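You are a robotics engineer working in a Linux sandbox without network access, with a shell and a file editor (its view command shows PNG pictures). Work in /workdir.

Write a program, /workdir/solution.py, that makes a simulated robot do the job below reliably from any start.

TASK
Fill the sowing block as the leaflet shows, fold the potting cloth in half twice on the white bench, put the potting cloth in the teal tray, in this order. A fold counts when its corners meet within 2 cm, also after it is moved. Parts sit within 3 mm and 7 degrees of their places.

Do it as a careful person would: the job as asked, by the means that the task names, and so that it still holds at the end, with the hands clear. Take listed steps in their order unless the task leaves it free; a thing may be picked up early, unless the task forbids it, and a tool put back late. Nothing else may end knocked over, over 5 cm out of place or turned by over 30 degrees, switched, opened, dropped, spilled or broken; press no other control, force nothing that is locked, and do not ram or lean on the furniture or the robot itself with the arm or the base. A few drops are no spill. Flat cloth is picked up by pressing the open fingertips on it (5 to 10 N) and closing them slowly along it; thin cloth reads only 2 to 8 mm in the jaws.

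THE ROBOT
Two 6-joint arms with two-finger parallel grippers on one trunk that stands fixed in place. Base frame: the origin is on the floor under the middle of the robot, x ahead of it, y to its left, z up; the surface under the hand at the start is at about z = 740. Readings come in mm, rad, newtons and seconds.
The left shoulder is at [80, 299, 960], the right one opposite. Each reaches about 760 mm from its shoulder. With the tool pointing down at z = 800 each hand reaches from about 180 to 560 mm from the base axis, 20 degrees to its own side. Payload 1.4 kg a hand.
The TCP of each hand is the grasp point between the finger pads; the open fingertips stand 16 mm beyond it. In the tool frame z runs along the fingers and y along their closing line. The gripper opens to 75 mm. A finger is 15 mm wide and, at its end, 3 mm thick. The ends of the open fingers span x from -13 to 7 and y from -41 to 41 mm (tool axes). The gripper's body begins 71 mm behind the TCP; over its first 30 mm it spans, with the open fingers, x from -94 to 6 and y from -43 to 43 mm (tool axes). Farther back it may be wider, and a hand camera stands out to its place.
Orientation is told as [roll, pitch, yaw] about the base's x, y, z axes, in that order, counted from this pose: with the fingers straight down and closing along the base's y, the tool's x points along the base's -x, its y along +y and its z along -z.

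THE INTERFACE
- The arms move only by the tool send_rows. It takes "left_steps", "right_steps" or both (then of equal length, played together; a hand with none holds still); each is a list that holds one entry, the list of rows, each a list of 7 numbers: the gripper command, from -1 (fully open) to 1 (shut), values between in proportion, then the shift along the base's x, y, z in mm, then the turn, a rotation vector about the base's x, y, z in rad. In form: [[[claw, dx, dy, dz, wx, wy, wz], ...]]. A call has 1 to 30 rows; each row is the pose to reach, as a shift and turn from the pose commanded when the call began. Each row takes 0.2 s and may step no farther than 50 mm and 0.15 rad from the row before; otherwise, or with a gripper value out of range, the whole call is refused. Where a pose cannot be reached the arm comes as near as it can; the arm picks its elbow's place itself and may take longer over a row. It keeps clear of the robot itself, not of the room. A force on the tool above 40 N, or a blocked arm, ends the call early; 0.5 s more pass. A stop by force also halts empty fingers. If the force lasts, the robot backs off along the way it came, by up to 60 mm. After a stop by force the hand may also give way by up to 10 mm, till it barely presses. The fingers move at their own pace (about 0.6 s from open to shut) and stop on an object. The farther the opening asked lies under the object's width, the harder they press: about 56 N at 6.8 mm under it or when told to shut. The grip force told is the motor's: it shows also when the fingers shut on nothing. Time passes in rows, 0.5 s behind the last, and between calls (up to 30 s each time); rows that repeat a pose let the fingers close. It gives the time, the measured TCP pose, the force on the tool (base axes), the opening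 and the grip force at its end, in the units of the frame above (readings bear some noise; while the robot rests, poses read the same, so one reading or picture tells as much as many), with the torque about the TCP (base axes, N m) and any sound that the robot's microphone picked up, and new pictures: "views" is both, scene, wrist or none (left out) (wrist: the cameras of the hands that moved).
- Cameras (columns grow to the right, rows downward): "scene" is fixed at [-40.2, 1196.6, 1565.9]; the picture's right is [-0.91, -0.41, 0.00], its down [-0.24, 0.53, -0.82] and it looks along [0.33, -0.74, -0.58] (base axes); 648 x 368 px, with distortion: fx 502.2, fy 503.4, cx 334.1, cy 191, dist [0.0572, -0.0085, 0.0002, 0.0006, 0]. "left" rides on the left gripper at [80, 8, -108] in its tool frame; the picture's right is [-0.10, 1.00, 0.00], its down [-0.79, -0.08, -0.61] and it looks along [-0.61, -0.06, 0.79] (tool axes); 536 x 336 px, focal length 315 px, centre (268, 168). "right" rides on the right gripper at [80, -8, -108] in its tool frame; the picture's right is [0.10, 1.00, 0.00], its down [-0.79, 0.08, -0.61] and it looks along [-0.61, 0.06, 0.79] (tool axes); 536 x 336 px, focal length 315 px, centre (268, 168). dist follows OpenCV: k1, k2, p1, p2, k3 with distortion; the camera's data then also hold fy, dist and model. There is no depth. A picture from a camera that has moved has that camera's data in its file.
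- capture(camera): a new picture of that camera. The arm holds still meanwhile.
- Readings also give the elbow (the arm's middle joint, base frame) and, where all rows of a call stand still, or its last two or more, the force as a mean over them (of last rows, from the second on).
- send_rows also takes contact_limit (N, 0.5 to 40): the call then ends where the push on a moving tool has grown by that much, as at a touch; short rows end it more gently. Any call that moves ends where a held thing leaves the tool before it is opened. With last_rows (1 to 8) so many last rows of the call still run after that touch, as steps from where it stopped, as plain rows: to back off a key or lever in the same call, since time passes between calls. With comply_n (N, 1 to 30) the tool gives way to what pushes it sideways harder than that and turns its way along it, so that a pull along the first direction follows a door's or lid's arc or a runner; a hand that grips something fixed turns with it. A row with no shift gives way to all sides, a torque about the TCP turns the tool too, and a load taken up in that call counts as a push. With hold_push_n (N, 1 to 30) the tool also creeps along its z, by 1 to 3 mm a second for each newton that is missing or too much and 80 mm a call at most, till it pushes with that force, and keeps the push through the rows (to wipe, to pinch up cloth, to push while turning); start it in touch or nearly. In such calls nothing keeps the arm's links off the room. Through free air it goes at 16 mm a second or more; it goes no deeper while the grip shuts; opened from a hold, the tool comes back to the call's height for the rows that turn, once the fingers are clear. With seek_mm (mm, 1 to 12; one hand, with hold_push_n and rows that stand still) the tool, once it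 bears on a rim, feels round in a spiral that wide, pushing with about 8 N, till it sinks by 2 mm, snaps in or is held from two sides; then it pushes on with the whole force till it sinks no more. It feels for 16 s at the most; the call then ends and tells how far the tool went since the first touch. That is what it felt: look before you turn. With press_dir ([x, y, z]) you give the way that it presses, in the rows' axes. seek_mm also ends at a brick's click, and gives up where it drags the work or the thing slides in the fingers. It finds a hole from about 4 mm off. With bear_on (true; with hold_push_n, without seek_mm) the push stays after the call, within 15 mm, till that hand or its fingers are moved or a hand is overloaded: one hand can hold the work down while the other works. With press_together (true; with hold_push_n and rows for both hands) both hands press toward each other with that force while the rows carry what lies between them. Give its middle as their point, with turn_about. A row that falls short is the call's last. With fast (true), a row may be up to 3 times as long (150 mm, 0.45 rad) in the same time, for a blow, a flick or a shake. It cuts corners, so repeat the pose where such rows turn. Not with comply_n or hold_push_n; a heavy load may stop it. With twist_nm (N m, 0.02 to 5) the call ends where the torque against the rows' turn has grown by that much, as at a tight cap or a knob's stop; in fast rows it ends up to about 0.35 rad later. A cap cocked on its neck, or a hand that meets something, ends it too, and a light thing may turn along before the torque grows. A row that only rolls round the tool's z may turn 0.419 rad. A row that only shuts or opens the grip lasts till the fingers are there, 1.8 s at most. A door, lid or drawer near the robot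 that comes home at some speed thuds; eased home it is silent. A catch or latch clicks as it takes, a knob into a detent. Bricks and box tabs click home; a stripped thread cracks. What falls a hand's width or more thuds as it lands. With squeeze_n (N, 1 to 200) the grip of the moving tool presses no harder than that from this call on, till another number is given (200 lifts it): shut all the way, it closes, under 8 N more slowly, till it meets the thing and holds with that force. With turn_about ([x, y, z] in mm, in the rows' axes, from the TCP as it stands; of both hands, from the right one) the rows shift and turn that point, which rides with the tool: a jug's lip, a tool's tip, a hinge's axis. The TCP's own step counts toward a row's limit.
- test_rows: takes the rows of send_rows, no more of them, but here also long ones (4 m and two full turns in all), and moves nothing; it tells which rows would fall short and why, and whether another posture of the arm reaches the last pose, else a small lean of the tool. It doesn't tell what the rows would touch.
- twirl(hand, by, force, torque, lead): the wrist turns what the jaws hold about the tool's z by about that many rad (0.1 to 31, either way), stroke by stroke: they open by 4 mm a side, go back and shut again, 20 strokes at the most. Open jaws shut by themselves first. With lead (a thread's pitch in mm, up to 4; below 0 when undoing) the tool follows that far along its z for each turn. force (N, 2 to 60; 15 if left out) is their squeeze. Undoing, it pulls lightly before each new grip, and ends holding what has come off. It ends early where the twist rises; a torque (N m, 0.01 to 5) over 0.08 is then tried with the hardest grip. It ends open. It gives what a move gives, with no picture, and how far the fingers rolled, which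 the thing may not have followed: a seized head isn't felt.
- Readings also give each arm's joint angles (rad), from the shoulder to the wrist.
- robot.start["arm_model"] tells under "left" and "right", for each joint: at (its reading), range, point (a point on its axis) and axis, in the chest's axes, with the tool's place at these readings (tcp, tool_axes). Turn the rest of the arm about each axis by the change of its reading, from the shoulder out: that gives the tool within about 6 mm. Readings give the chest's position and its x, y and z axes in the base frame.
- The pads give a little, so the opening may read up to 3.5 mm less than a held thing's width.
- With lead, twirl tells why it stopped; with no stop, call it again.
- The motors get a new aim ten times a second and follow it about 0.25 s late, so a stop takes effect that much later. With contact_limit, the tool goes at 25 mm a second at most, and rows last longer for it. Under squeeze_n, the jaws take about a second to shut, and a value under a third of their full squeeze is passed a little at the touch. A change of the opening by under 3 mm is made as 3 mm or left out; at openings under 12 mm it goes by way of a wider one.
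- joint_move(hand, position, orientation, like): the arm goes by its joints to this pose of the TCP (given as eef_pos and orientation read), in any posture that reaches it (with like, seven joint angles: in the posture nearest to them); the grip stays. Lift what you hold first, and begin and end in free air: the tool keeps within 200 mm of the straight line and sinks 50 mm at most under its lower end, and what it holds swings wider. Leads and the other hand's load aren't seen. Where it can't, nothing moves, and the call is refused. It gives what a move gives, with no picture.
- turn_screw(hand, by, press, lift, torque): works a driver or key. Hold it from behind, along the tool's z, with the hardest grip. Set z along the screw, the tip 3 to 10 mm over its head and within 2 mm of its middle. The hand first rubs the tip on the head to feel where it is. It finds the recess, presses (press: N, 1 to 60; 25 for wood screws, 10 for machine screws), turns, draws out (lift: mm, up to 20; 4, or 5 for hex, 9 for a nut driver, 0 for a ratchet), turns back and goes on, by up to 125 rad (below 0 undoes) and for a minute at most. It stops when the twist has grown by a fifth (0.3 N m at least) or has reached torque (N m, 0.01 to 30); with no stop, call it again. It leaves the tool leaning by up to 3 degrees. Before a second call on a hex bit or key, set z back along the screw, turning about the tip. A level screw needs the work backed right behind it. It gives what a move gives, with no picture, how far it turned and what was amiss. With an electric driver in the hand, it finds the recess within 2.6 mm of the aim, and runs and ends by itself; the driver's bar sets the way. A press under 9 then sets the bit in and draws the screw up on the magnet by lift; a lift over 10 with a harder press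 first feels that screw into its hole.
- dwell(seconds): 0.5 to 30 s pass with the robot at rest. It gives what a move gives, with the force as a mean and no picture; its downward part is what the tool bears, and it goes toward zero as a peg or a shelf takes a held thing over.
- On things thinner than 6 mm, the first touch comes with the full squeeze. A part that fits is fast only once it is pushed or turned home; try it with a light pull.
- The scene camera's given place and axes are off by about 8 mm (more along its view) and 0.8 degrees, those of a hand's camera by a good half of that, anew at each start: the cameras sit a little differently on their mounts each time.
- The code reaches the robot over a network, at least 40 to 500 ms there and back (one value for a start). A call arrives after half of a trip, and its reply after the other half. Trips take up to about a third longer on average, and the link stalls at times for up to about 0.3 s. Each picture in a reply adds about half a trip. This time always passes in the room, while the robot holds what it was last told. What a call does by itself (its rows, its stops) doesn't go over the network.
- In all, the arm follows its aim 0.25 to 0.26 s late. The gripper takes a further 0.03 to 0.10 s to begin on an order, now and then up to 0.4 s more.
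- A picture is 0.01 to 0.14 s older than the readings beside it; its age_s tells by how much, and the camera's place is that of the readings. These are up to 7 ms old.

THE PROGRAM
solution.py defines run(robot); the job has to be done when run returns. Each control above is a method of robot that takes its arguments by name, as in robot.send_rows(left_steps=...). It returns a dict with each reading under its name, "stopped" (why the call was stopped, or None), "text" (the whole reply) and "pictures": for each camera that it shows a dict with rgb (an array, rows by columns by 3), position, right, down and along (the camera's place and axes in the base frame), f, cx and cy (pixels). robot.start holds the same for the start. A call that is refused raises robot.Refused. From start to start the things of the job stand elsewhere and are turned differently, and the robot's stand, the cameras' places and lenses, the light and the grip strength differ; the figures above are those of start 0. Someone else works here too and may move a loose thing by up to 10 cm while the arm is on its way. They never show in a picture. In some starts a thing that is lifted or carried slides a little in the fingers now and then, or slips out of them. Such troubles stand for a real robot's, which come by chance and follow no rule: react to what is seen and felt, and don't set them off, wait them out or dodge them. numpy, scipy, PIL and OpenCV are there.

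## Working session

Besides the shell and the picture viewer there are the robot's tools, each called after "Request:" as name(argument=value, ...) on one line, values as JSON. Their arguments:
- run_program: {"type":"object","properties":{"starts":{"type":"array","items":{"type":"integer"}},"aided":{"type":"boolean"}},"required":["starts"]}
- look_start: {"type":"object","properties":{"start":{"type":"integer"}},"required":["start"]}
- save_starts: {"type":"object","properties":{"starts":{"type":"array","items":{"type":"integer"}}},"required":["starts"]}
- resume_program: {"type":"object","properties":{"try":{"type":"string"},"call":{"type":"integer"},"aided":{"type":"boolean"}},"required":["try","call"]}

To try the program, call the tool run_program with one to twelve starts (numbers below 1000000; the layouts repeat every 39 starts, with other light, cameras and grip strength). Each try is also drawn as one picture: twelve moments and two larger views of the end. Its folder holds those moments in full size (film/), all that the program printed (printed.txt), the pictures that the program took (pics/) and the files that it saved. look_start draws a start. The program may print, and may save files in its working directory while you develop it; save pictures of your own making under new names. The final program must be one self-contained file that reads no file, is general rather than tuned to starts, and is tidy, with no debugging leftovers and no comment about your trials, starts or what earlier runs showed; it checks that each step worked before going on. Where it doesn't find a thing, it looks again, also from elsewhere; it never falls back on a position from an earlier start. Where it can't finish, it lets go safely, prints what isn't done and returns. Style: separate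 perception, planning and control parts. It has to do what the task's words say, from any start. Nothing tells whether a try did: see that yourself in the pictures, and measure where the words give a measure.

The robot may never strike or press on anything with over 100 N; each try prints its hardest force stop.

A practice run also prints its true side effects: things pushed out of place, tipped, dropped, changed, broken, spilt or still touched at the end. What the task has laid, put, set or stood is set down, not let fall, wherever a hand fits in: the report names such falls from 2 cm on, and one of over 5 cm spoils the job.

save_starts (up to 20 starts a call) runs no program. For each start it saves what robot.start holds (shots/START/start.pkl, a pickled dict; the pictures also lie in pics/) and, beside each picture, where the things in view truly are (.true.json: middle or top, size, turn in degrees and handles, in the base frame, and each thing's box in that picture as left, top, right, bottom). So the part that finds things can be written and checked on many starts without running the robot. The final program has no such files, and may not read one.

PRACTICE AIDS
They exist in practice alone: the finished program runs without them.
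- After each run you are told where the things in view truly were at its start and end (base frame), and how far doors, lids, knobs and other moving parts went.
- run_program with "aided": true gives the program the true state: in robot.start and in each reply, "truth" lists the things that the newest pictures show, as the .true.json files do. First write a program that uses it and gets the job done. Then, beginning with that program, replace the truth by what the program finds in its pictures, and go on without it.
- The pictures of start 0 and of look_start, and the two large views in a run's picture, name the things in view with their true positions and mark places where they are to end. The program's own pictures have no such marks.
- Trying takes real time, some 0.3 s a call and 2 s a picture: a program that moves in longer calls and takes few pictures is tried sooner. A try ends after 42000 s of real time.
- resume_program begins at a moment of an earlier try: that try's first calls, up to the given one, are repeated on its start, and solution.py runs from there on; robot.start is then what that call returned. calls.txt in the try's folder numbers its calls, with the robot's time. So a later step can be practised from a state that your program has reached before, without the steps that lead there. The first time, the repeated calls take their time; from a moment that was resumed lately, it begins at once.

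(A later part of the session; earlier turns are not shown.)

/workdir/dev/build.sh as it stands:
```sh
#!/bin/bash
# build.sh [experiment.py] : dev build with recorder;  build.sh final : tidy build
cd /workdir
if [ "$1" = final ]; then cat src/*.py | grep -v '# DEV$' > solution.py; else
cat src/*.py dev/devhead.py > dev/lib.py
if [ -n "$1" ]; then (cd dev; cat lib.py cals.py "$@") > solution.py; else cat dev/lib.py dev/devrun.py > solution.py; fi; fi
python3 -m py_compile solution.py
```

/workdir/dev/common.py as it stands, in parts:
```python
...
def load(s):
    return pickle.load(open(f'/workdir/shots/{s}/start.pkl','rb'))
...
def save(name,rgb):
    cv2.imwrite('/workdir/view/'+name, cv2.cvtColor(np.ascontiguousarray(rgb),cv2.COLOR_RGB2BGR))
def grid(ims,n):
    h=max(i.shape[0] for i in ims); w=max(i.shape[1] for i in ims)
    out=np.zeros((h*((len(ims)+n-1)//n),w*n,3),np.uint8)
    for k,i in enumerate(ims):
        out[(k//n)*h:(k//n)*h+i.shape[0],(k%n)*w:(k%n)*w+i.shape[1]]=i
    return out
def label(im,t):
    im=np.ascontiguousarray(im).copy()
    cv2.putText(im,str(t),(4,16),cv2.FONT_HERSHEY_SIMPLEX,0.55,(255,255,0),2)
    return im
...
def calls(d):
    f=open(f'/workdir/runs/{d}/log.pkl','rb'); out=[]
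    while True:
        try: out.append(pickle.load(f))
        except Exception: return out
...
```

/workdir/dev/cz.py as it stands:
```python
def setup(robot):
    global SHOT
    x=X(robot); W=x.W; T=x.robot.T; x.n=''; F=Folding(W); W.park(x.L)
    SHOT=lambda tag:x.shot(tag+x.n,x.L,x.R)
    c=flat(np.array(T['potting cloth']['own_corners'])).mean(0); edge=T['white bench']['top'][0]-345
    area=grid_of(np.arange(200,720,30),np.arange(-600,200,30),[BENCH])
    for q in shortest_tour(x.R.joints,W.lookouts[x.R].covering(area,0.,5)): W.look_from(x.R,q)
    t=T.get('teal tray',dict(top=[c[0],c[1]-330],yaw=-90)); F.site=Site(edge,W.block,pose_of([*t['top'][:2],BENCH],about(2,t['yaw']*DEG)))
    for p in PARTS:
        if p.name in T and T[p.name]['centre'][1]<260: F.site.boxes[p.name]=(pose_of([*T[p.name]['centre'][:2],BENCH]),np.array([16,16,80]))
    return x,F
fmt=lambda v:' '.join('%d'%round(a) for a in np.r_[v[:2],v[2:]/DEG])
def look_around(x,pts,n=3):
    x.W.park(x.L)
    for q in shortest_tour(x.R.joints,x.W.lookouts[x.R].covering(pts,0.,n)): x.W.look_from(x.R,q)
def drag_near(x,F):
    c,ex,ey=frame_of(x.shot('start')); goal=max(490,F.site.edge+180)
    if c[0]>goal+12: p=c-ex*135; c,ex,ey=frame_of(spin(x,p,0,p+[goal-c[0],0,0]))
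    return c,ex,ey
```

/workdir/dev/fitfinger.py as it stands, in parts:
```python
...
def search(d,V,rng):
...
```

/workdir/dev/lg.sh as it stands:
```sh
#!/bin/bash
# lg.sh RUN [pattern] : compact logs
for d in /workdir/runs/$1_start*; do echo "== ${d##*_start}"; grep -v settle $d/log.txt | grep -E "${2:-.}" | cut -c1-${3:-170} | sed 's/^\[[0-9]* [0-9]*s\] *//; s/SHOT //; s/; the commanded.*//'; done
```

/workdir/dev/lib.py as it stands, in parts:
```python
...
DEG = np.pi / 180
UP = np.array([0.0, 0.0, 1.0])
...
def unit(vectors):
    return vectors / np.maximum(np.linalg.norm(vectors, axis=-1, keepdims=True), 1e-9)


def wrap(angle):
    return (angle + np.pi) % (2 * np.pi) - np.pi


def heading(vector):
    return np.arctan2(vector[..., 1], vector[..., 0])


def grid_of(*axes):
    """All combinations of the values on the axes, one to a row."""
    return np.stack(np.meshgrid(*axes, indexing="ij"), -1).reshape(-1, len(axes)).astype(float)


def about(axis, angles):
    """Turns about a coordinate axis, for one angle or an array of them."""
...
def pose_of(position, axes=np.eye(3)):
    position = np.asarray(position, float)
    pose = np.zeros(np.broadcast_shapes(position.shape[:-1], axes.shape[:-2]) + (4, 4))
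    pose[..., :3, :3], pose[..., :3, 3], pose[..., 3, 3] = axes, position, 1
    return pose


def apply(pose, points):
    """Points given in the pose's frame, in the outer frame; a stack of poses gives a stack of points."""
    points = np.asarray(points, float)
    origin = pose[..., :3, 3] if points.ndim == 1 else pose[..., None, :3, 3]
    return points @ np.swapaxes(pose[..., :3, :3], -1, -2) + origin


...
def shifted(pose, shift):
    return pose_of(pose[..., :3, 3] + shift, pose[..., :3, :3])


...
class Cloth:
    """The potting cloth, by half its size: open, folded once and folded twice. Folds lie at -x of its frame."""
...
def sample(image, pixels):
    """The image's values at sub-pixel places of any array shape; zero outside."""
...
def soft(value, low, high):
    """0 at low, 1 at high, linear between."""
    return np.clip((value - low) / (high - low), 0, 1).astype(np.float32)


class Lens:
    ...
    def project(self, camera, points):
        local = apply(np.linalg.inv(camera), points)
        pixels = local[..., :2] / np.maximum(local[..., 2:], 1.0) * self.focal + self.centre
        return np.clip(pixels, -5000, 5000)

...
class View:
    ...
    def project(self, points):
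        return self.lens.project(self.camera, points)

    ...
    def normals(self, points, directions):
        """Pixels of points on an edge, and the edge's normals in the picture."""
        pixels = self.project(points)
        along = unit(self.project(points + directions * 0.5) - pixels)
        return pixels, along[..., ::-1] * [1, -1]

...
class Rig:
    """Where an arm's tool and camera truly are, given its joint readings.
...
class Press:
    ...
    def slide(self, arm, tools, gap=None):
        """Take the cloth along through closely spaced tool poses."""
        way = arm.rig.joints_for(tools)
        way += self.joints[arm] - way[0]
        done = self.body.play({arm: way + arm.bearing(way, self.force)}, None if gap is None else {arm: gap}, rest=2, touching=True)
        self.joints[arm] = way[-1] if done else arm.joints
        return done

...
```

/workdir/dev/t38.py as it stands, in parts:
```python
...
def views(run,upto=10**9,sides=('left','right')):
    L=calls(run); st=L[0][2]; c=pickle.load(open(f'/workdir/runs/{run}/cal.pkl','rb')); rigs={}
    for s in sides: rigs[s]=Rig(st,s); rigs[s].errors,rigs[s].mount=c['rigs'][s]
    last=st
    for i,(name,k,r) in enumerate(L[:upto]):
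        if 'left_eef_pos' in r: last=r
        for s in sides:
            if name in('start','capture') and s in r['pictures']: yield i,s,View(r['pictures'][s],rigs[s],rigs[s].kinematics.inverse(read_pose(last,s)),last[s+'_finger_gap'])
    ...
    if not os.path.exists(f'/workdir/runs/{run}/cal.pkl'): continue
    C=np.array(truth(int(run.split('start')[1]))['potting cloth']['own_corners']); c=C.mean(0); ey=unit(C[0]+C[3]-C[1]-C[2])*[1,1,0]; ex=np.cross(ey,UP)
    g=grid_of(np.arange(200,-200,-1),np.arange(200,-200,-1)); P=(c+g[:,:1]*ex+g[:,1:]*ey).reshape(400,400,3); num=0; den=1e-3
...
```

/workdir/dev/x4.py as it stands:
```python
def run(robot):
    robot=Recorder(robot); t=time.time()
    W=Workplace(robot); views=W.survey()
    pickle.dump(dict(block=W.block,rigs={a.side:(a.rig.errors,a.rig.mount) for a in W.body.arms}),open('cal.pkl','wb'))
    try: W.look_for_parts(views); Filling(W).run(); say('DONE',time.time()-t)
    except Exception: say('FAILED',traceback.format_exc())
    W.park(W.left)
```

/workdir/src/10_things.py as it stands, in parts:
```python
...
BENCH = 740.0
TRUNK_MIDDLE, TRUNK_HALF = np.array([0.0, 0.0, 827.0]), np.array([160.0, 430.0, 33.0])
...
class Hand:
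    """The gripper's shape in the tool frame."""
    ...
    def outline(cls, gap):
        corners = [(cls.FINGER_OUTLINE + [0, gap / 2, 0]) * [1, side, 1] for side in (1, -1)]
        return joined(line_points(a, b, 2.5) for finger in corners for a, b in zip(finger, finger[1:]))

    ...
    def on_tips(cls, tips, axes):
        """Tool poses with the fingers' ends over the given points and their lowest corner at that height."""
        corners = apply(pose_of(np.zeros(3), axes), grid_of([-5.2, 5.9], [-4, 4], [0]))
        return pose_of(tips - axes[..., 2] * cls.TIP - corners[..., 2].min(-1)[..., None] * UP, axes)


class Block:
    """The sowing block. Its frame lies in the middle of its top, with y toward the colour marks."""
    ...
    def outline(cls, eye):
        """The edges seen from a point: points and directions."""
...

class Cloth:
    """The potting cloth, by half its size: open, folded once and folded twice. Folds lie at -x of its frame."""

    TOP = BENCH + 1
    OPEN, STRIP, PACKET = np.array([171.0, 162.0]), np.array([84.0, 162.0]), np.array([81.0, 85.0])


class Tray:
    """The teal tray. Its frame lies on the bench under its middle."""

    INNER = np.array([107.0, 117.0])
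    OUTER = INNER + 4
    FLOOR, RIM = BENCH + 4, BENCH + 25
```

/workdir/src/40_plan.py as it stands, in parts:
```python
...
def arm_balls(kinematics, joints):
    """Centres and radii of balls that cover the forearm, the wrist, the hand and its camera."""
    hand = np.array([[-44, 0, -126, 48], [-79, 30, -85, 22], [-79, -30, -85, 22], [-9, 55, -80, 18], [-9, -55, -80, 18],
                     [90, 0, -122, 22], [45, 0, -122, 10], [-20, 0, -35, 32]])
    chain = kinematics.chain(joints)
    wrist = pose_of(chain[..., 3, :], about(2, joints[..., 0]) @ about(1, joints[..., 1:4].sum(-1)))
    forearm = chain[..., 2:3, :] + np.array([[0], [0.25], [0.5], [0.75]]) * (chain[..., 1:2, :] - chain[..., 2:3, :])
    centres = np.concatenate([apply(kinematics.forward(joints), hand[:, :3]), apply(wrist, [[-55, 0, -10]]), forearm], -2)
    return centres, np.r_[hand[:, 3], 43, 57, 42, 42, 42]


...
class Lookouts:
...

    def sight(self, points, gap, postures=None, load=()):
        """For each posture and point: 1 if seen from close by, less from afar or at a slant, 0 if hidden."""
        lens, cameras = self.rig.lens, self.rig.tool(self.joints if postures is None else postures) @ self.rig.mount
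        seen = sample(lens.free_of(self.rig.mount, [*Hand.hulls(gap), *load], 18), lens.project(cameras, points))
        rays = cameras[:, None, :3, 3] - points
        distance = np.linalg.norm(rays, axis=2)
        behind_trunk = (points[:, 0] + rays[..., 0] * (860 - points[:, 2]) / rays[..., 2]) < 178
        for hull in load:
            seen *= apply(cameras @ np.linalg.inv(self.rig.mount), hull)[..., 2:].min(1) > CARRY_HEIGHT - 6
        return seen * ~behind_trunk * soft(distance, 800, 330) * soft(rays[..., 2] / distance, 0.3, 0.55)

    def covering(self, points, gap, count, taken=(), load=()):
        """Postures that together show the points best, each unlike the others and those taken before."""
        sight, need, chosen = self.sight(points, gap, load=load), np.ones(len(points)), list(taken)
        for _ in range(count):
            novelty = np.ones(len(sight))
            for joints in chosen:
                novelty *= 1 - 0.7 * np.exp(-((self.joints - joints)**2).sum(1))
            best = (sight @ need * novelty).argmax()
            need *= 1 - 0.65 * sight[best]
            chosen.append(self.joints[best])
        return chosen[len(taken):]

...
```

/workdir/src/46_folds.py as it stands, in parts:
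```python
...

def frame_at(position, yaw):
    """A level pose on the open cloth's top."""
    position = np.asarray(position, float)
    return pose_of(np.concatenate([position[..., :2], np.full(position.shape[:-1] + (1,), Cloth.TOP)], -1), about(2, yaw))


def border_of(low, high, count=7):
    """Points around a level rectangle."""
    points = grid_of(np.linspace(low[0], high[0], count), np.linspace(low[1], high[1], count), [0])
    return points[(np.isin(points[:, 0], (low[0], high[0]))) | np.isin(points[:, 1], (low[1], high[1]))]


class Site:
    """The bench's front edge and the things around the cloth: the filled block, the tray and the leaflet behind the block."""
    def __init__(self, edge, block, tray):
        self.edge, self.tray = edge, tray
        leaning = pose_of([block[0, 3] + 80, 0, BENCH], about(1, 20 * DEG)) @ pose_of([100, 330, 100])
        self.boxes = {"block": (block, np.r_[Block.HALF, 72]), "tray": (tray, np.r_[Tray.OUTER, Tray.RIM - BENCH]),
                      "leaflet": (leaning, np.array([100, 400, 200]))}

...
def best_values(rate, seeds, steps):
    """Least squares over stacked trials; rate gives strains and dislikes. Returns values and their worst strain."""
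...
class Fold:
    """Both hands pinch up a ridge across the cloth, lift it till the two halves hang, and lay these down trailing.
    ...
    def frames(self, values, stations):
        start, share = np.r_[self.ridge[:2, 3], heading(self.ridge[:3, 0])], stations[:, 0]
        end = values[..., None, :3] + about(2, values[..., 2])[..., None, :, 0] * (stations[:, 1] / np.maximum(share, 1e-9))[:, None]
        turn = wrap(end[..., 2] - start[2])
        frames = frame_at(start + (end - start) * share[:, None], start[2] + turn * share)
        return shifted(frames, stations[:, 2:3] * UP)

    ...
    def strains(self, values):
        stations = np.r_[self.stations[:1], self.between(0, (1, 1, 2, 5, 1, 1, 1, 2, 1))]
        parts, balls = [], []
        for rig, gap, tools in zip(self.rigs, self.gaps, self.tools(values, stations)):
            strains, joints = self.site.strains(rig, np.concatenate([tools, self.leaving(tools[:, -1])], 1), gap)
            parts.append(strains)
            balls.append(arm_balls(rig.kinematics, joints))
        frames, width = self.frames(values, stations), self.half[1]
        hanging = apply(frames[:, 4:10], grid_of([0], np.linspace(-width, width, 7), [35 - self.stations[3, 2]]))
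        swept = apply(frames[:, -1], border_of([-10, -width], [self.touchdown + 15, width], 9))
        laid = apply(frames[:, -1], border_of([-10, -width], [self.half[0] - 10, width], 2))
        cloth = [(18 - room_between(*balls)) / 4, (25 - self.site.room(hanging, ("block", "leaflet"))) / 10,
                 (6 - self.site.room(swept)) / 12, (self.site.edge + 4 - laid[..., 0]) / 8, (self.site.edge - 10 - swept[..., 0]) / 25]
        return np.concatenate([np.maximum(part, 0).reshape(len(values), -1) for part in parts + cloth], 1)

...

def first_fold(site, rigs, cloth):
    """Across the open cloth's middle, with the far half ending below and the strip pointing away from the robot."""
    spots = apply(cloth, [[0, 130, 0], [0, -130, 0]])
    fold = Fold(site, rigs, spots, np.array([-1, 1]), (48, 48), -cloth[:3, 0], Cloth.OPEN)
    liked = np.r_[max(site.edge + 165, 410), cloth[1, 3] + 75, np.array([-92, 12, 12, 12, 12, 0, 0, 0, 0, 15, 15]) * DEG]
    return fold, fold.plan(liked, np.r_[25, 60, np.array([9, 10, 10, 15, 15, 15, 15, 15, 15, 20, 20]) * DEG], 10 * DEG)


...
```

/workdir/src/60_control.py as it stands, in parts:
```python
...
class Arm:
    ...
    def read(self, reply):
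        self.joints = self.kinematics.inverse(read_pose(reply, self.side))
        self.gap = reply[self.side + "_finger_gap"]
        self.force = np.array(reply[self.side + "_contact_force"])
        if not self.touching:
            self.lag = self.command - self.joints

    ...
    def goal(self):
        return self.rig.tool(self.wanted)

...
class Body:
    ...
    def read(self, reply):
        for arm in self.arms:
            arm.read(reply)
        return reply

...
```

```bash
cd /workdir && for r in 036 037 038 039 040; do echo "#### $r"; dev/lg.sh $r 'RESULT|\{|FAILED' 130; done 2>/dev/null | head -120
```

```text
#### 036
== 133
{'roll': 14, 'gaps': (66, 66)}
RESULT1 [ 3.  7. -1.  7.] 0
RESULT1 [ 7. 10.  5.  4.] 0
RESULT1 [ 7. 10.  5.  5.] 65
RESULT1 [ 8. 11.  6.  5.] 84
RESULT2 held 57.0
RESULT2 56.0
== 16
{'seq': 25, 'gaps': (66, 66)}
RESULT1 [ 3.  7. -1.  6.] -1
RESULT1 [ 2.  7. -1.  6.] 72
RESULT1 [ 2.  7. -0.  6.] 85
RESULT2 held 29.0
RESULT2 28.0
== 172
{'force': 28, 'gaps': (75, 75), 'rate': 4}
RESULT1 [3. 7. 0. 6.] 0
RESULT1 [ 3.  7. -0.  5.] 67
RESULT1 [ 3.  6. -1.  6.] 85
RESULT2 held 40.0
RESULT2 39.0
== 211
{'arch': 8, 'gaps': (66, 66)}
RESULT1 [ 2.  6. -1.  6.] -1
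RESULT1 [ 2.  7. -1.  6.] -1
RESULT1 [ 2.  7. -1.  6.] 69
RESULT1 [ 3.  7. -1.  6.] 87
RESULT2 held 40.0
RESULT2 40.0
== 55
{'seq': 45, 'gaps': (66, 66)}
RESULT1 [ 3.  7. -1.  6.] -1
RESULT1 [ 2.  7. -1.  6.] 69
RESULT1 [ 3.  7. -1.  6.] 86
RESULT2 held 50.0
RESULT2 56.0
== 94
{'roll': 14, 'gaps': (48, 56)}
RESULT1 [ 3.  6. -1.  6.] 0
RESULT1 [ 6. 11.  6.  5.] -1
RESULT1 [ 8. 13.  6.  4.] 60
RESULT1 [ 8. 12.  5.  5.] 82
RESULT2 held 22.0
RESULT2 22.0
#### 037
== 133
{'gaps': (44, 56), 'bin': 7, 'force': 12}
RESULT1 [-11.   5.  -2.   3.] 0
RESULT1 [-11.   4.  -1.   3.] 37
RESULT1 [-12.   2.  -1.   6.] 64
RESULT2 44.0
== 16
{}
RESULT1 [-10.   4.  -3.   3.] 0
RESULT1 [-11.   4.  -3.   3.] 41
RESULT1 [-14.   4.  -3.   3.] 66
RESULT2 36.0
== 172
{'gaps': (52, 60), 'tin': 24}
RESULT1 [-9.  6. -5.  5.] 0
RESULT1 [-10.   6.  -4.   6.] 48
RESULT1 [-14.   4.  -5.   6.] 67
RESULT2 35.0
== 211
{'spin': -1, 'xe': 505}
RESULT1 [-16.   4.  -6.   3.] -1
RESULT1 [-15.   4.  -7.   4.] -50
RESULT1 [-14.  -1.  -8.  11.] -58
RESULT2 137.0
== 55
{'spin': -1}
RESULT1 [-11.   4.  -3.   3.] 0
RESULT1 [-3. -4. -7. 13.] -33
RESULT1 [ 16. -17. -16.  40.] -54
RESULT2 97.0
== 94
{'xe': 505, 'gaps': (48, 48), 'tin': 20}
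RESULT1 [-11.   5.  -3.   4.] 0
RESULT1 [-11.   4.  -3.   3.] 60
RESULT1 [-11.   4.  -3.   4.] 80
RESULT2 29.0
#### 038
== 16
== 55
#### 039
== 16
#### 040
== 12
{}
RESULT1 [-14.   7. -11.   6.] 87
FAILED                                                                                                                  
== 13
{'lo': -4}
RESULT1 [ -7.  15. -23.  13.] 90
RESULT 2 110.0 -13,-39 -15,-43 38,53 -11,29
== 16
{}
RESULT1 [-20.  10.  -9.   9.] 80
RESULT 2 33.0 -3,-16 0,13 3,16 0,-13
== 55
{'lo': -4}
RESULT1 [ -2.  15. -17.  14.] 81
RESULT 2 40.0 -7,-1 0,-12 23,10 -16,3
== 6
{'lo': -4, 'shift': -2}
RESULT1 [ -6.  14. -23.  12.] 76
RESULT 2 94.0 -16,-42 -10,-35 27,42 0,35
== 94
{'lo': -8, 'shift': 2}
RESULT1 [ 36.  32. -10.  32.] 82
RESULT 2 39.0 -8,16 -4,0 22,2 -10,-18
```

```bash
cd /workdir/dev && ./build.sh cx.py cy.py cz.py x6.py && python3 t45.py 040_start16:fold1 040_start55:fold1 040_start12:fold1 040_start16:fold2 040_start55:fold2 040_start94:fold2 && ./lg.sh 040 'SHOT (fold|laid|hang)|plan|edge' 150 | sed -n '/== 16/,/== 55/p'
```

```text
== 16
plan 0.3 401 -2 -99 7 13 2 15 -1 -1 19 -5 19 -8
hang1 39 198,-199,38 519,-243,37 528,-236,40 211,-184,36 top 208 g 1.9 1.9
laid1 44 218,-119,22 534,-169,1 544,-162,1 231,-101,1 top 31 g 1.9 1.9
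fold1 50 218,-119,23 534,-170,1 544,-163,1 231,-101,1 top 24 g 25.1 25.1
open edge 14.807899 tube 154.69818
plan 0.2 310 -38 3 22 24 23 24 0 0 6 1 36 34
hang2 92 503,-104,42 510,-68,50 506,-68,44 514,-97,41 top 205 g 3.0 3.2
laid2 97 449,-114,1 451,-84,5 454,-81,4 452,-110,5 top 29 g 3.0 3.2
fold2 103 450,-112,1 452,-83,5 455,-80,4 453,-109,5 top 31 g 24.8 25.1
== 55
```

View /workdir/view/a.png

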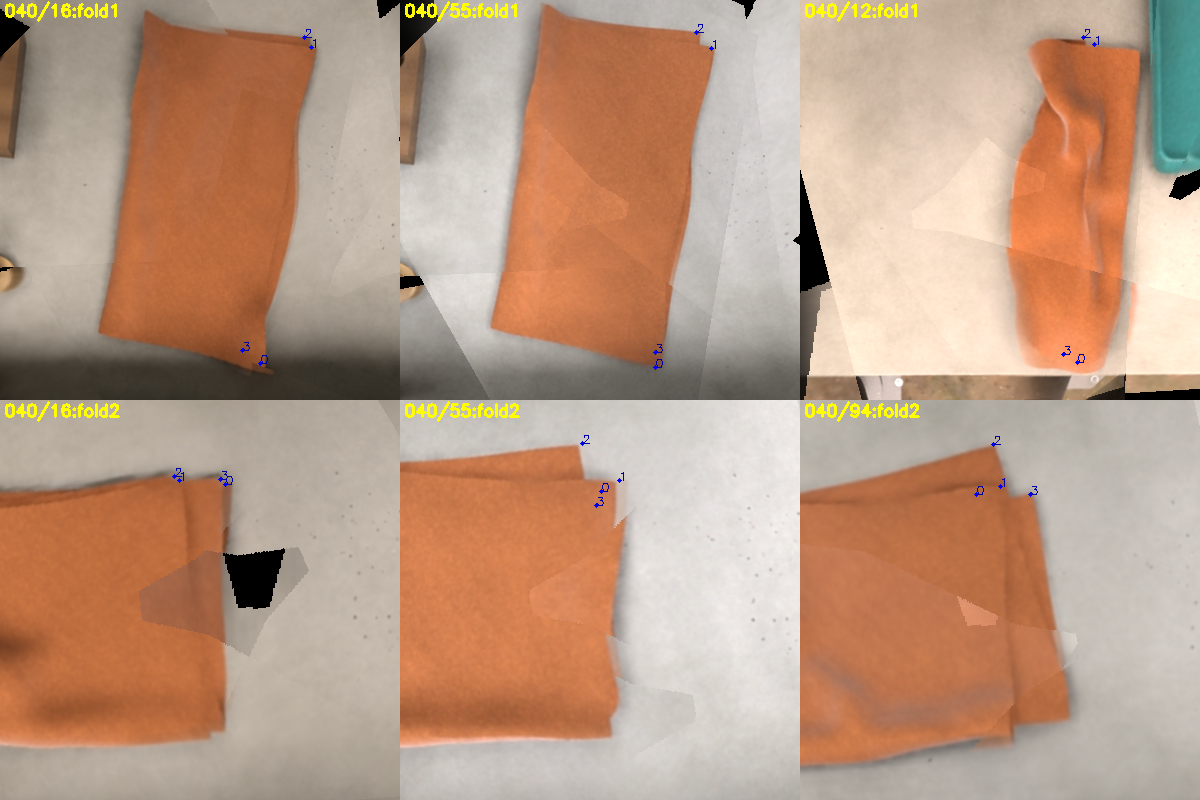

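```bash
cd /workdir && cat > src/28_seecloth.py <<'EOF'


# ======================================================================================================
# Perception: the bench from above, the cloth and the tray
# ======================================================================================================

class Chart:
    """Pictures laid onto a level plane: how much each spot looks like cloth, like the tray and like the bare bench.

    sights are pairs of a view and a mask of its usable pixels. Close and steep rays count most.
    """

    CELL = 2.0
    SPOTS = grid_of(np.arange(120, 860, CELL), np.arange(-720, 360, CELL)).reshape(370, 540, 2)

    def __init__(self, sights, height):
        spots = np.dstack([self.SPOTS, np.full(self.SPOTS.shape[:2], height)])
        total, weight = 0.0, 1e-12
        for view, usable in sights:
            pixels, rays = view.project(spots), view.camera[:3, 3] - spots
            share = (sample(usable, pixels) > 0.99) * (300 / np.linalg.norm(rays, axis=2))**6 * unit(rays)[..., 2]**12
            colours = np.dstack([soft(view.red, 0.05, 0.38), soft(-view.red, 0.1, 0.4),
                                 soft(np.hypot(view.red, view.blue), 0.16, 0.08) * soft(view.light, 0.2, 0.35)])
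            total, weight = total + share[..., None] * sample(colours, pixels), weight + share
        self.cloth, self.teal, self.bare = cv2.split((total / weight[..., None]).astype(np.float32))
        self.seen = (weight > 1e-7).astype(np.float32)

    def at(self, layer, points):
        return sample(layer, ((points[..., :2] - self.SPOTS[0, 0]) / self.CELL)[..., ::-1])

    def largest(self, mask):
        """The places of the mask's largest patch."""
        count, labels, stats, _ = cv2.connectedComponentsWithStats(cv2.morphologyEx(mask.astype(np.uint8), cv2.MORPH_OPEN, np.ones((3, 3))))
        return self.SPOTS[labels == 1 + stats[1:, cv2.CC_STAT_AREA].argmax()] if count > 1 else np.zeros((0, 2))

    def borders(self, layer, points, normals, reach=30):
        """How far out along its normal from each point the layer ends; not a number where that is not seen."""
        steps = np.arange(-reach, reach) + 0.5
        across = np.cross(normals, UP)[:, None, None] * np.array([-4, 0, 4])[:, None, None]
        lines = points[:, None, None] + normals[:, None, None] * steps[:, None] + across
        values, seen = self.at(layer, lines).mean(1), self.at(self.seen, lines).min(1) > 0.99
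        first = ((values < 0.5) | ~seen).argmax(1)
        near = np.abs(np.arange(len(steps)) + 0.5 - first[:, None]) < 4
        offsets = first - 4 + (values * near).sum(1) - reach
        return np.where((first >= 4) & (seen | ~near).all(1), offsets, np.nan)

    def fit(self, layer, frame, points, normals):
        """Move a level frame till the outline given in it lies on the layer's border; also gives what is left at each point."""
        slopes = np.c_[normals[:, :2], np.cross(points, normals)[:, 2] / 100]
        for reach in (50, 40, 30):
            offsets = self.borders(layer, apply(frame, points), normals @ frame[:3, :3].T, reach)
            known = ~np.isnan(offsets)
            step = least_squares(lambda step: np.r_[slopes[known] @ step - offsets[known], step / 20], np.zeros(3), loss="soft_l1", f_scale=2).x
            frame = frame @ pose_of([*step[:2], 0], about(2, step[2] / 100))
        return frame, offsets - slopes @ step


def frame_around(places):
    """The level frame of the smallest rectangle around the places, and half its size."""
    middle, size, angle = cv2.minAreaRect(places.astype(np.float32))
    return frame_at(middle, angle * DEG), np.array(size) / 2


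def find_edge(chart):
    """The x of the bench's front edge, or of the first that is seen of the bench."""
    band = np.abs(Chart.SPOTS[0, :, 1] + 150) < 350
    bare, seen = (layer[:, band].sum(1) for layer in (chart.bare, chart.seen * (1 - chart.teal)))
    gain = np.cumsum(0.35 * seen - bare)[Chart.SPOTS[:, 0, 0] < 400]
    return max(Chart.SPOTS[gain.argmax(), 0, 0], TRUNK_HALF[0])
EOF
python3 - <<'EOF'
import re
p='/workdir/src/46_folds.py'; s=open(p).read()
a=s.index('def frame_at'); b=s.index('def border_of')
fa=s[a:b]; open(p,'w').write(s[:a]+s[b:])
p='/workdir/src/10_things.py'; s=open(p).read()
s=s.replace('class Tray:',fa+'class Tray:'); open(p,'w').write(s)
EOF
cat > dev/t47.py <<'EOF'
from t38 import *; import re,sys,time
LAY=pickle.load(open('layouts.pkl','rb'))
ims=[]
for n in (16,55,94,6,12,13):
    run=f'040_start{n}'; log=open(f'/workdir/runs/{run}/log.txt').read(); m=re.search(r'SHOT start (\d+) (.*) top',log); V=[v for i,s,v in views(run,int(m.group(1))-1,('right',))]
    t=time.time(); ch=Chart([(v,v.free) for v in V],742); print(n,len(V),round(time.time()-t,1),find_edge(ch),LAY[n%39]['edge'])
    im=np.dstack([ch.cloth,ch.teal,ch.bare*.6])*255; im[ch.seen<.5]=90; ims.append(label(im.astype(np.uint8)[::-1,::-1],n))
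save('a.png',grid([cv2.resize(i,None,fx=.75,fy=.75) for i in ims],3))
EOF
cd dev && ./build.sh x4.py && python3 t47.py
```

```text
16 6 0.1 160.0 153.0
55 6 0.1 160.0 153.0
94 6 0.1 160.0 153.0
6 6 0.1 160.0 153.0
12 6 0.1 284.0 303.0
13 6 0.1 284.0 303.0
```

View /workdir/view/a.png

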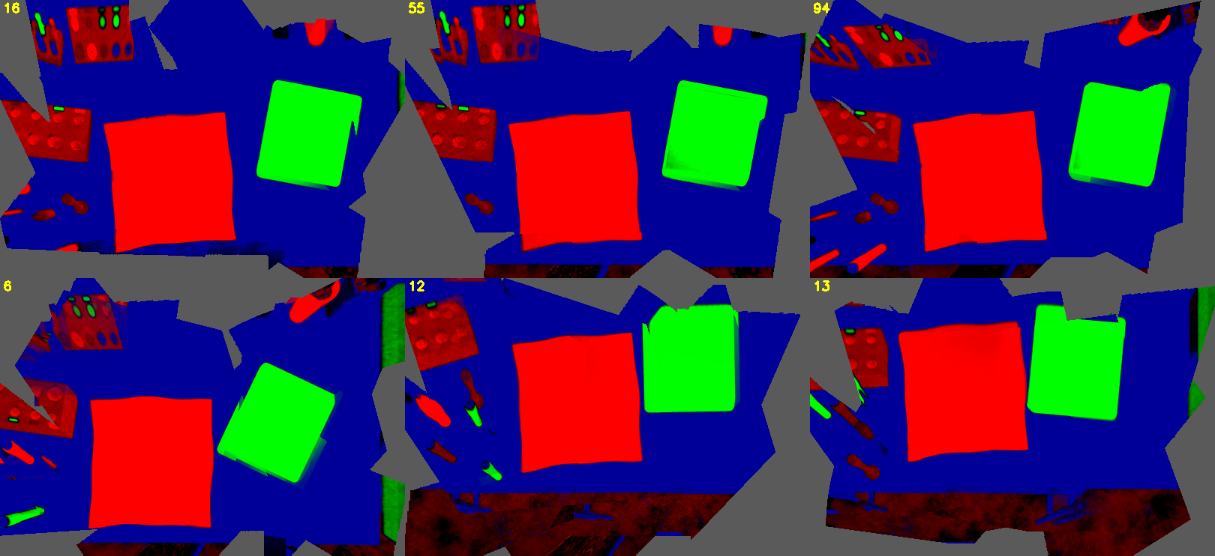

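```bash
cd /workdir/dev && cat > t48.py <<'EOF'
from t38 import *; import re,sys,time
np.set_printoptions(precision=1,suppress=True,linewidth=200)
def sides(half,shares):
    P=[];N=[]
    for k in range(4):
        n=about(2,k*np.pi/2)[:,0]; t=np.cross(UP,n); h=np.r_[half,0]
        for s in shares: P.append(n*h+t*h*s); N.append(n)
    return np.array(P),np.array(N)
rows=[]
for n in (16,55,94,6,12,13):
    run=f'040_start{n}'; log=open(f'/workdir/runs/{run}/log.txt').read(); m=re.search(r'SHOT start (\d+) (.*) top',log); V=[v for i,s,v in views(run,int(m.group(1))-1,('right',))]
    L=calls(run); C=np.array([t for t in L[int(m.group(1))-1][2]['truth'] if t['name']=='potting cloth'][0]['own_corners']); c=C.mean(0); F=frame_at(c,heading(C[0]+C[3]-C[1]-C[2])-90*DEG)
    ch=Chart([(v,v.free) for v in V],742); P,N=sides(Cloth.OPEN,(-.9,-.45,0,.45,.9)); o=ch.borders(ch.cloth,apply(F,P),N@F[:3,:3].T); rows.append(o); print(n,o.round().tolist().__str__().replace('.0','').replace(' ',''),apply(np.linalg.inv(F),C)[:,:2].round().ravel())
mean=np.nanmedian(rows,0); print(mean.round(1).tolist()); A=np.c_[N[:,:2],np.cross(P,N)[:,2]*DEG]
for o in rows: k=~np.isnan(o); s=np.linalg.lstsq(A[k],(o-mean)[k],rcond=None)[0]; print(s.round(2).tolist(),np.nanstd(o-mean-A@s).round(1),end=' ')
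EOF
python3 t48.py
```

```text
16 [-1,-1,5,3,1,-5,-12,-8,-7,-2,2,-8,-6,-5,2,-2,-1,9,5,6] [-171.  165. -171. -159.  171. -165.  171.  159.]
55 [1,1,7,2,1,-5,-12,-9,-8,-7,-2,-12,-7,-6,2,1,-1,9,6,6] [-171.  165. -171. -159.  171. -165.  171.  159.]
94 [2,2,11,5,2,-4,-11,-8,-7,-0,-1,-12,-7,-6,1,2,-1,6,3,4] [-171.  165. -171. -159.  171. -165.  171.  159.]
6 [1,1,9,3,1,-6,-12,-8,-6,1,nan,-11,-7,-7,-0,-0,-1,8,5,5] [-171.  165. -171. -158.  171. -165.  171.  158.]
12 [0,-0,8,2,0,-6,-12,-7,-5,2,1,-9,-6,-5,2,-4,-3,6,2,2] [-171.  165. -171. -159.  171. -165.  171.  159.]
13 [-0,-1,7,2,1,-6,-12,-7,-6,0,2,-10,-6,-6,2,-3,-3,9,7,6] [-171.  165. -171. -159.  171. -165.  171.  159.]
[0.8, 0.4, 7.3, 2.5, 0.9, -5.5, -12.1, -7.8, -6.8, 0.2, 1.3, -10.1, -6.4, -5.9, 1.6, -1.3, -0.9, 8.1, 5.3, 5.3]
[-0.9, -0.41, -0.0] 0.8 [0.51, -1.31, 0.3] 1.6 [1.63, 0.46, 0.19] 1.3 [0.82, 0.09, 0.1] 0.5 [-0.35, 1.78, -0.05] 0.7 [-0.45, 0.14, -0.23] 0.7 
```

```bash
cd /workdir && python3 - <<'EOF'
def sub(path,a,b,count=1):
    s=open(path).read(); assert a in s,(path,a); open(path,'w').write(s.replace(a,b,count))
# things
p='src/10_things.py'; s=open(p).read(); s=s[:s.index('class Cloth:')]+'''class Outline:
    """A level rectangle by half its size, with five stations on each side from +x round to -y; bulges move them outward."""

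    def __init__(self, half, bulges=0.0):
        self.half = np.array(half, float)
        self.normals = np.repeat(about(2, np.arange(4) * np.pi / 2)[..., 0], 5, 0)
        along = np.cross(UP, self.normals) * np.tile([-0.9, -0.45, 0, 0.45, 0.9], 4)[:, None]
        self.points = (self.normals + along) * np.r_[half, 0] + self.normals * np.reshape(bulges, (-1, 1))


class Cloth:
    """The potting cloth with its wavy hem: open, folded once and folded twice. The last fold lies at -x of its frame."""

    TOP = BENCH + 1
    OPEN = Outline([171, 162], [[1, 0, 7, 2, 1], [-5, -12, -8, -7, 0], [1, -10, -6, -6, 2], [-1, -1, 8, 5, 5]])
    STRIP = Outline([84, 162])
    PACKET = Outline([81, 85])


class Tray:
    """The teal tray. Its frame lies on the bench under its middle."""

    INNER = np.array([107.0, 117.0])
    OUTER = Outline(INNER + 4)
    FLOOR, RIM = BENCH + 4, BENCH + 25


def frame_at(position, yaw):
    """A level pose on the open cloth's top."""
    position = np.asarray(position, float)
    return pose_of(np.concatenate([position[..., :2], np.full(position.shape[:-1] + (1,), Cloth.TOP)], -1), about(2, yaw))


def place_of(frame):
    """The x, y and yaw of a level frame."""
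    return np.r_[frame[:2, 3], heading(frame[:3, 0])]
'''; open(p,'w').write(s)
# chart
p='src/28_seecloth.py'; s=open(p).read(); s=s[:s.index('    def fit(self')]+'''    def fit(self, layer, outline, frame):
        """Move a level frame till the outline lies on the layer's border."""
        slopes = np.c_[outline.normals[:, :2], np.cross(outline.points, outline.normals)[:, 2] / 100]
        for reach in (50, 40, 30):
            offsets = self.borders(layer, apply(frame, outline.points), outline.normals @ frame[:3, :3].T, reach)
            known = ~np.isnan(offsets)
            step = least_squares(lambda step: np.r_[slopes[known] @ step - offsets[known], step / 20], np.zeros(3), loss="soft_l1", f_scale=2).x
            frame = frame @ pose_of([*step[:2], 0], about(2, step[2] / 100))
        return Trace(outline, frame, offsets - slopes @ step)

    def find(self, layer, outline, edge, yaw=None):
        """The outline fitted to the layer's largest patch on the bench, turned about as given or else as fits best."""
        places = self.largest((layer > 0.7) & (self.SPOTS[..., 0] > edge))
        if len(places) * self.CELL**2 < 6000:
            return None
        middle, _, angle = cv2.minAreaRect(places.astype(np.float32))
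        yaws = angle * DEG + np.arange(4) * np.pi / 2
        if yaw is not None:
            yaws = [yaws[np.abs(wrap(yaws - yaw)).argmin()]]
        return min((self.fit(layer, outline, frame_at(middle, turn)) for turn in yaws), key=lambda trace: trace.misfit)

    def front_edge(self):
        """The x of the bench's front edge, as far as the robot's trunk leaves it in sight."""
        band = np.abs(self.SPOTS[0, :, 1] + 150) < 350
        bare, seen = (layer[:, band].sum(1) for layer in (self.bare, self.seen * (1 - self.teal)))
        gain = np.cumsum(0.35 * seen - bare)[self.SPOTS[:, 0, 0] < 400]
        return max(self.SPOTS[gain.argmax(), 0, 0], TRUNK_HALF[0])


@dataclass
class Trace:
    """An outline where it was seen, with how far the border lies outside each of its stations."""

    outline: Outline
    frame: np.ndarray
    offsets: np.ndarray

    @property
    def seen(self):
        return np.mean(~np.isnan(self.offsets))

    @property
    def misfit(self):
        return np.mean(np.minimum(np.nan_to_num(np.abs(self.offsets), nan=10), 20))

    @property
    def points(self):
        return apply(self.frame, self.outline.points + self.outline.normals * np.nan_to_num(self.offsets)[:, None])
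'''; open(p,'w').write(s)
# lookouts with steepness
sub('src/40_plan.py','def sight(self, points, gap, postures=None, load=()):','def sight(self, points, gap, postures=None, load=(), steep=0.55):')
sub('src/40_plan.py','soft(rays[..., 2] / distance, 0.3, 0.55)','soft(rays[..., 2] / distance, 0.3, steep)')
sub('src/40_plan.py','def covering(self, points, gap, count, taken=(), load=()):','def covering(self, points, gap, count, taken=(), load=(), steep=0.55):')
sub('src/40_plan.py','self.sight(points, gap, load=load), np.ones','self.sight(points, gap, load=load, steep=steep), np.ones')
sub('src/40_plan.py','np.array([[0], [0.25], [0.5], [0.75]])','np.array([[0], [0.25], [0.5], [0.75], [1]])')
sub('src/40_plan.py','43, 57, 42, 42, 42]','43, 57, 45, 50, 58, 62]')
# planners
p='src/46_folds.py'
sub(p,'np.r_[Tray.OUTER, Tray.RIM - BENCH]','np.r_[Tray.OUTER.half, Tray.RIM - BENCH]')
sub(p,'start, share = np.r_[self.ridge[:2, 3], heading(self.ridge[:3, 0])], stations[:, 0]','start, share = place_of(self.ridge), stations[:, 0]')
sub(p,'''(self.site.edge + 4 - laid[..., 0]) / 8, (self.site.edge - 10 - swept[..., 0]) / 25]''','''(self.site.edge + 4 - laid[..., 0]) / 8, (TRUNK_HALF[0] + 20 - swept[..., 0]) / 15]''')
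s=open(p).read(); s=s[:s.index('def first_fold')]+'''def first_fold(site, rigs, cloth, shifts=(-3, -3)):
    """Across the open cloth's middle, laid away from the robot: the far half ends below, and its hem peeps out."""
    spots = apply(cloth.frame, [[shifts[0], 126, 0], [shifts[1], -134, 0]])
    fold = Fold(site, rigs, spots, np.array([-1, -1]), (48, 48), -cloth.frame[:3, 0], Cloth.OPEN.half)
    liked = np.r_[max(site.edge + 175, 420), -60, np.array([180, 12, 12, 12, 12, 0, 0, 0, 0, 20, 20]) * DEG]
    return fold, fold.plan(liked, np.r_[20, 70, np.array([6, 6, 6, 8, 8, 10, 10, 10, 10, 8, 8]) * DEG], 3 * DEG)


def second_fold(site, rigs, strip, shifts=(0, 0), insets=(28, 10)):
    """Across the strip's middle, with one hand by the first fold and one on the lower hem, laid toward the robot."""
    fold_side, open_side = apply(np.linalg.inv(strip.frame), strip.points)[[12, 2], 0]
    spots = apply(strip.frame, [[fold_side + insets[0], shifts[0], 0], [open_side - insets[1], shifts[1], 0]])
    fold = Fold(site, rigs, spots, np.array([-1, -1]), (56, 48), strip.frame[:3, 1], Cloth.STRIP.half[::-1])
    liked = np.r_[max(site.edge + 30, 310), strip.frame[1, 3], np.array([0, 24, 24, 24, 24, 0, 0, 0, 0, 36, 36]) * DEG]
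    return fold, fold.plan(liked, np.r_[40, 40, np.array([20, 6, 6, 8, 8, 15, 15, 15, 15, 8, 8]) * DEG], 3 * DEG)


class Slide:
    """One hand presses its open fingertips on the cloth and takes it along an arc over the bench.

    The spot is chosen so that a plain pull there gives the wanted turn, since a twist makes the layers slip. The
    values of a plan are the cloth's place and yaw at the end, the spot and the hand's yaw in the cloth's frame,
    and the hand's tilt at the start and at the end.
    """

    def __init__(self, site, rig, cloth, low, high):
        self.site, self.rig, self.start, self.half = site, rig, place_of(cloth.frame), cloth.outline.half
        self.low, self.high = np.array(low), np.array(high)

    def frames(self, values, shares):
        turn = wrap(values[..., 2:3] - self.start[2])
        chord = ((values[..., :2] - self.start[:2]) @ [1, 1j])[..., None]
        part = chord * np.exp(0.5j * turn * (shares - 1)) * shares * np.sinc(shares * turn / 2 / np.pi) / np.sinc(turn / 2 / np.pi)
        return frame_at(self.start[:2] + np.stack([part.real, part.imag], -1), self.start[2] + turn * shares)

    def tools(self, values, shares):
        hands = self.frames(values, shares) @ pose_of(values[..., None, 3:6] * [1, 1, 0], about(2, values[..., 5:6]))
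        tilt = values[..., 6:7] + (values[..., 7:8] - values[..., 6:7]) * shares
        return Hand.on_tips(hands[..., :3, 3], hands[..., :3, :3] @ about(1, np.pi - tilt))

    def strains(self, values):
        shares = np.linspace(0, 1, 6)
        tools = self.tools(values, shares)
        arm = self.site.strains(self.rig, np.concatenate([tools, shifted(tools[:, [0, -1]], 110 * UP)], 1), Hand.OPEN)[0]
        tips = values[:, None, 3:5] + about(2, values[:, 5])[:, None, :2, 1] * [[39], [-39]]
        border = apply(self.frames(values, shares), border_of(-self.half, self.half, 9))
        room, ahead = self.site.room(border), border[..., 0] - self.site.edge
        parts = [arm, (self.low - tips) / 4, (tips - self.high) / 4, (np.minimum(room[:, :1], 10) - room) / 8,
                 (np.minimum(ahead[:, :1], 0) - ahead) / 25]
        return np.concatenate([np.maximum(part, 0).reshape(len(values), -1) for part in parts], 1)

    def dislikes(self, values):
        """The twist that the fingertips must add to the pull, and how far they are from the cloth's leading side."""
        turn, radius = wrap(values[:, 2] - self.start[2]), 0.54 * np.linalg.norm(self.half)
        way = (values[:, :2] - self.start[:2]) @ [1, 1j] * np.exp(-1j * (self.start[2] + turn / 2)) / np.sinc(turn / 2 / np.pi)
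        effort = np.hypot(np.abs(way), turn * radius) + 5
        pull = np.conj(values[:, 3:5] @ [1, 1j]) * way
        return np.c_[(turn * radius**2 - pull.imag) / effort / 25, (0.8 * self.half.min() * np.abs(way) - pull.real) / effort / 70]

    def plan(self, goal, leeway):
        """The plan that comes nearest to the goal's place and yaw; gives its cost and its worst strain."""
        def rate(values):
            return self.strains(values), np.c_[(values[:, :3] - goal) / leeway, self.dislikes(values), values[:, 6:] / (35 * DEG)]

        turn = wrap(goal[2] - self.start[2])
        facing = heading((goal[:2] + self.start[:2]) / 2 - self.rig.kinematics.base[:2]) - self.start[2] - turn / 2
        seeds = [np.r_[goal, 0, 0, facing + swing, 0.2, 0.2] for swing in (0, -0.8, 0.8)]
        self.values, strain = best_values(rate, seeds, np.r_[leeway, 30, 30, 0.3, 0.2, 0.2])
        return sum((part**2).sum() for part in rate(self.values[None])), strain


def best_slide(site, rigs, cloth, goal, leeway):
    """The better arm's slide toward the goal, with the fingertips on all layers and off the springy folds."""
    half = cloth.outline.half
    low, high = 30 - half, half - 30
    if cloth.outline is not Cloth.OPEN:
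        low[0] += 15
    if cloth.outline is Cloth.PACKET:
        high[1] -= 15
    slides = [Slide(site, rig, cloth, low, high) for rig in rigs]
    ratings = [slide.plan(goal, leeway) for slide in slides]
    best = ratings.index(min(ratings))
    return slides[best], ratings[best][1]
'''; open(p,'w').write(s)
EOF
cat > dev/t44.py <<'EOF'
from common import *; from lib import *; import time,sys
LAY=pickle.load(open('layouts.pkl','rb'))
def site_of(l):
    c=l['C'].mean(0); t=l['tray'] or [c[0],c[1]-320,-90]
    return Site(l['edge'],pose_of([*l['block'][:2],Block.TOP],about(2,l['block'][2]*DEG)),pose_of([*t[:2],BENCH],about(2,t[2]*DEG)))
f=lambda v:' '.join('%d'%round(a) for a in np.r_[v[:2],v[2:]/DEG])
fs=lambda S:S.rig is rigs[0] and 'L' or 'R'
tr=lambda o,v:Trace(o,frame_at(v,v[2]),np.zeros(20))
def sl(site,c,goal,lee):
    S,s=best_slide(site,rigs,c,np.array(goal),np.array(lee)); v=S.values; return tr(c.outline,v),'[%s %.1f %s @%d,%d t%d,%d lev%d]'%(fs(S),s,f(v[:3]),*v[3:5],*v[6:]/DEG,S.dislikes(v[None])[0,0]*25)
if __name__=='__main__':
  for s in map(int,sys.argv[1:]) if sys.argv[1:] else range(39):
    l=LAY[s]; st=load(s); rigs=[Rig(st,a) for a in ('left','right')]; C=l['C']; c=C.mean(0); t=time.time(); out=[s,l['edge']]
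    cloth=tr(Cloth.OPEN,np.r_[c[:2],heading(C[0]+C[3]-C[1]-C[2])-90*DEG]); site=site_of(l); F,s1=first_fold(site,rigs,cloth)
    if s1>1 or c[0]>max(490,site.edge+190): cloth,o=sl(site,cloth,[max(site.edge+180,460),c[1],0],[15,60,.15]); out.append(o); F,s1=first_fold(site,rigs,cloth)
    out.append('F%.1f %s'%(s1,f(F.values[[0,1,2,3,4,11,12]])))
    strip=tr(Cloth.STRIP,place_of(frame_at(F.values,F.values[2])@pose_of([72,0,0])))
    for k in range(3):
        strip,o=sl(site,strip,[max(site.edge+175,430),0,-np.pi/2],[30,50,.1]); out.append(o); G,s2=second_fold(site,rigs,strip)
        if s2<1 and abs(wrap(place_of(strip.frame)[2]+np.pi/2))<.15: break
    print(*out,'G%.1f'%s2,f(G.values[[0,1,2,3,4,11,12]]),'%.0fs'%(time.time()-t))
EOF
cd dev && ./build.sh x4.py && python3 t44.py 0 1 2 3 6 7 11 12 13 16 23 30 36
```

```text
0 153.0 F0.1 413 -49 181 13 12 15 16 [R 0.7 420 17 -91 @20,111 t0,-26 lev10] G0.1 303 23 -1 24 24 36 36 3s
1 203.0 F0.1 413 -76 181 13 12 14 16 [R 0.1 420 1 -90 @-6,107 t1,24 lev9] G0.6 303 -9 -2 22 25 36 36 3s
2 303.0 [L 0.0 483 23 0 @-129,-11 t0,0 lev0] F0.1 467 -37 180 14 13 9 10 [R 0.7 502 15 -92 @36,91 t0,38 lev9] G0.1 321 18 0 24 25 36 36 6s
3 253.0 [R 0.0 460 -129 0 @-127,-16 t0,0 lev0] F0.1 420 -48 181 14 12 15 15 [R 0.7 451 9 -91 @34,93 t4,25 lev9] G0.1 302 9 -2 24 24 36 36 5s
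6 153.0 F0.1 413 -49 181 13 12 15 16 [R 0.5 405 8 -91 @20,111 t0,-16 lev24] G0.1 302 8 -1 24 24 36 36 3s
7 253.0 [R 0.0 460 -110 0 @-129,4 t0,0 lev0] F0.1 420 -47 181 14 12 15 15 [R 0.6 451 11 -91 @36,88 t5,26 lev12] G0.1 301 9 -3 24 24 36 35 5s
11 253.0 F0.1 420 -47 181 13 12 14 15 [R 0.6 452 11 -91 @36,89 t5,26 lev11] G0.1 301 11 -3 24 24 36 35 4s
12 303.0 [R 0.0 483 -100 0 @-130,-30 t0,0 lev0] F0.1 467 -39 180 15 13 9 10 [R 0.7 501 17 -92 @22,88 t2,34 lev13] G0.0 318 16 -1 24 24 36 36 5s
13 303.0 [R 0.0 483 -48 0 @-130,-15 t0,0 lev0] F0.1 467 -37 180 14 13 9 10 [R 0.7 502 17 -92 @23,82 t5,33 lev17] G0.2 321 15 -4 24 24 36 36 5s
16 153.0 F0.1 413 -50 181 13 12 15 16 [R 0.7 397 4 -90 @21,110 t0,-12 lev30] G0.0 303 4 -1 24 24 36 36 2s
23 303.0 [R 0.0 483 -100 0 @-112,-16 t6,0 lev0] F0.1 467 -38 180 15 13 9 10 [R 0.7 502 15 -92 @33,92 t1,36 lev9] G0.0 318 15 -1 24 24 36 36 5s
30 203.0 F0.1 413 -47 181 13 12 15 16 [R 0.1 432 -10 -90 @21,109 t1,-23 lev15] G0.1 303 -9 0 24 24 35 36 3s
36 153.0 F0.1 413 -46 181 13 12 15 16 [R 0.2 425 -6 -90 @21,110 t0,-21 lev19] G0.1 304 -6 0 24 24 36 36 3s
```

```bash
cd /workdir && ls runs/032_start6 | head -20; grep -rn "transfer(" dev/x*.py runs/032_start6/*.py 2>/dev/null | grep -v "def " | cut -c1-420; dev/lg.sh 032 . 150 | sed -n '/== 6/,$p' | tail -22
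```

```text
cal.pkl
calls.txt
film
film.png
log.pkl
log.txt
pics
printed.txt
solution.py
runs/032_start6/solution.py:1714:        d=unit(to-flat(D).mean(0)); d=about(2,heading(-fx)-heading(fx*-78-fy*80))@d; say('  d',round(heading(d)/DEG),round(heading(td)/DEG)); transfer(x,to+d*38,d,high)
pinched2 97 237,10,1 523,-3,1 513,5,3 252,6,3 top 37 g 3.1 3.1
legs [-143, 144, 133, -128]
hang2 104 515,1,27 520,16,31 530,24,46 512,7,52 top 205 g 2.9 3.1
laid2 108 466,1,1 463,17,1 451,30,1 436,9,1 top 36 g 2.9 3.1
RESULT2 held 33.0
fold2 114 466,1,1 464,17,1 450,30,1 436,9,1 top 32 g 25.1 25.1
RESULT2 33.0
V r  eps 0.2
spin cost 102.2
spun 131 513,-57,1 498,-52,1 481,-58,1 493,-79,1 top 29 g 25.1 73.1
RESULT spun packet 32.0
d -101 -116
lean right 20 0.3
gripped 145 520,-55,1 507,-51,1 492,-60,3 500,-77,1 top 40 g 25.1 3.6
RESULT gripped 30.0 3.6
lifted 149 530,-85,1 524,-83,2 508,-95,5 508,-105,1 top 96 g 25.1 3.4
rim 153 507,-164,1 501,-161,2 481,-173,6 479,-176,1 top 100 g 25.1 3.4
over 157 452,-264,5 448,-263,6 428,-276,11 421,-276,6 top 98 g 25.1 3.4
in 161 445,-282,5 441,-280,6 421,-291,11 413,-291,6 top 51 g 25.1 3.4
RESULT in 33.0
tray 167 444,-279,5 440,-278,6 420,-288,11 413,-289,6 top 62 g 25.1 0.0
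RESULT3 33.0 corner at -72.0 112.5
```

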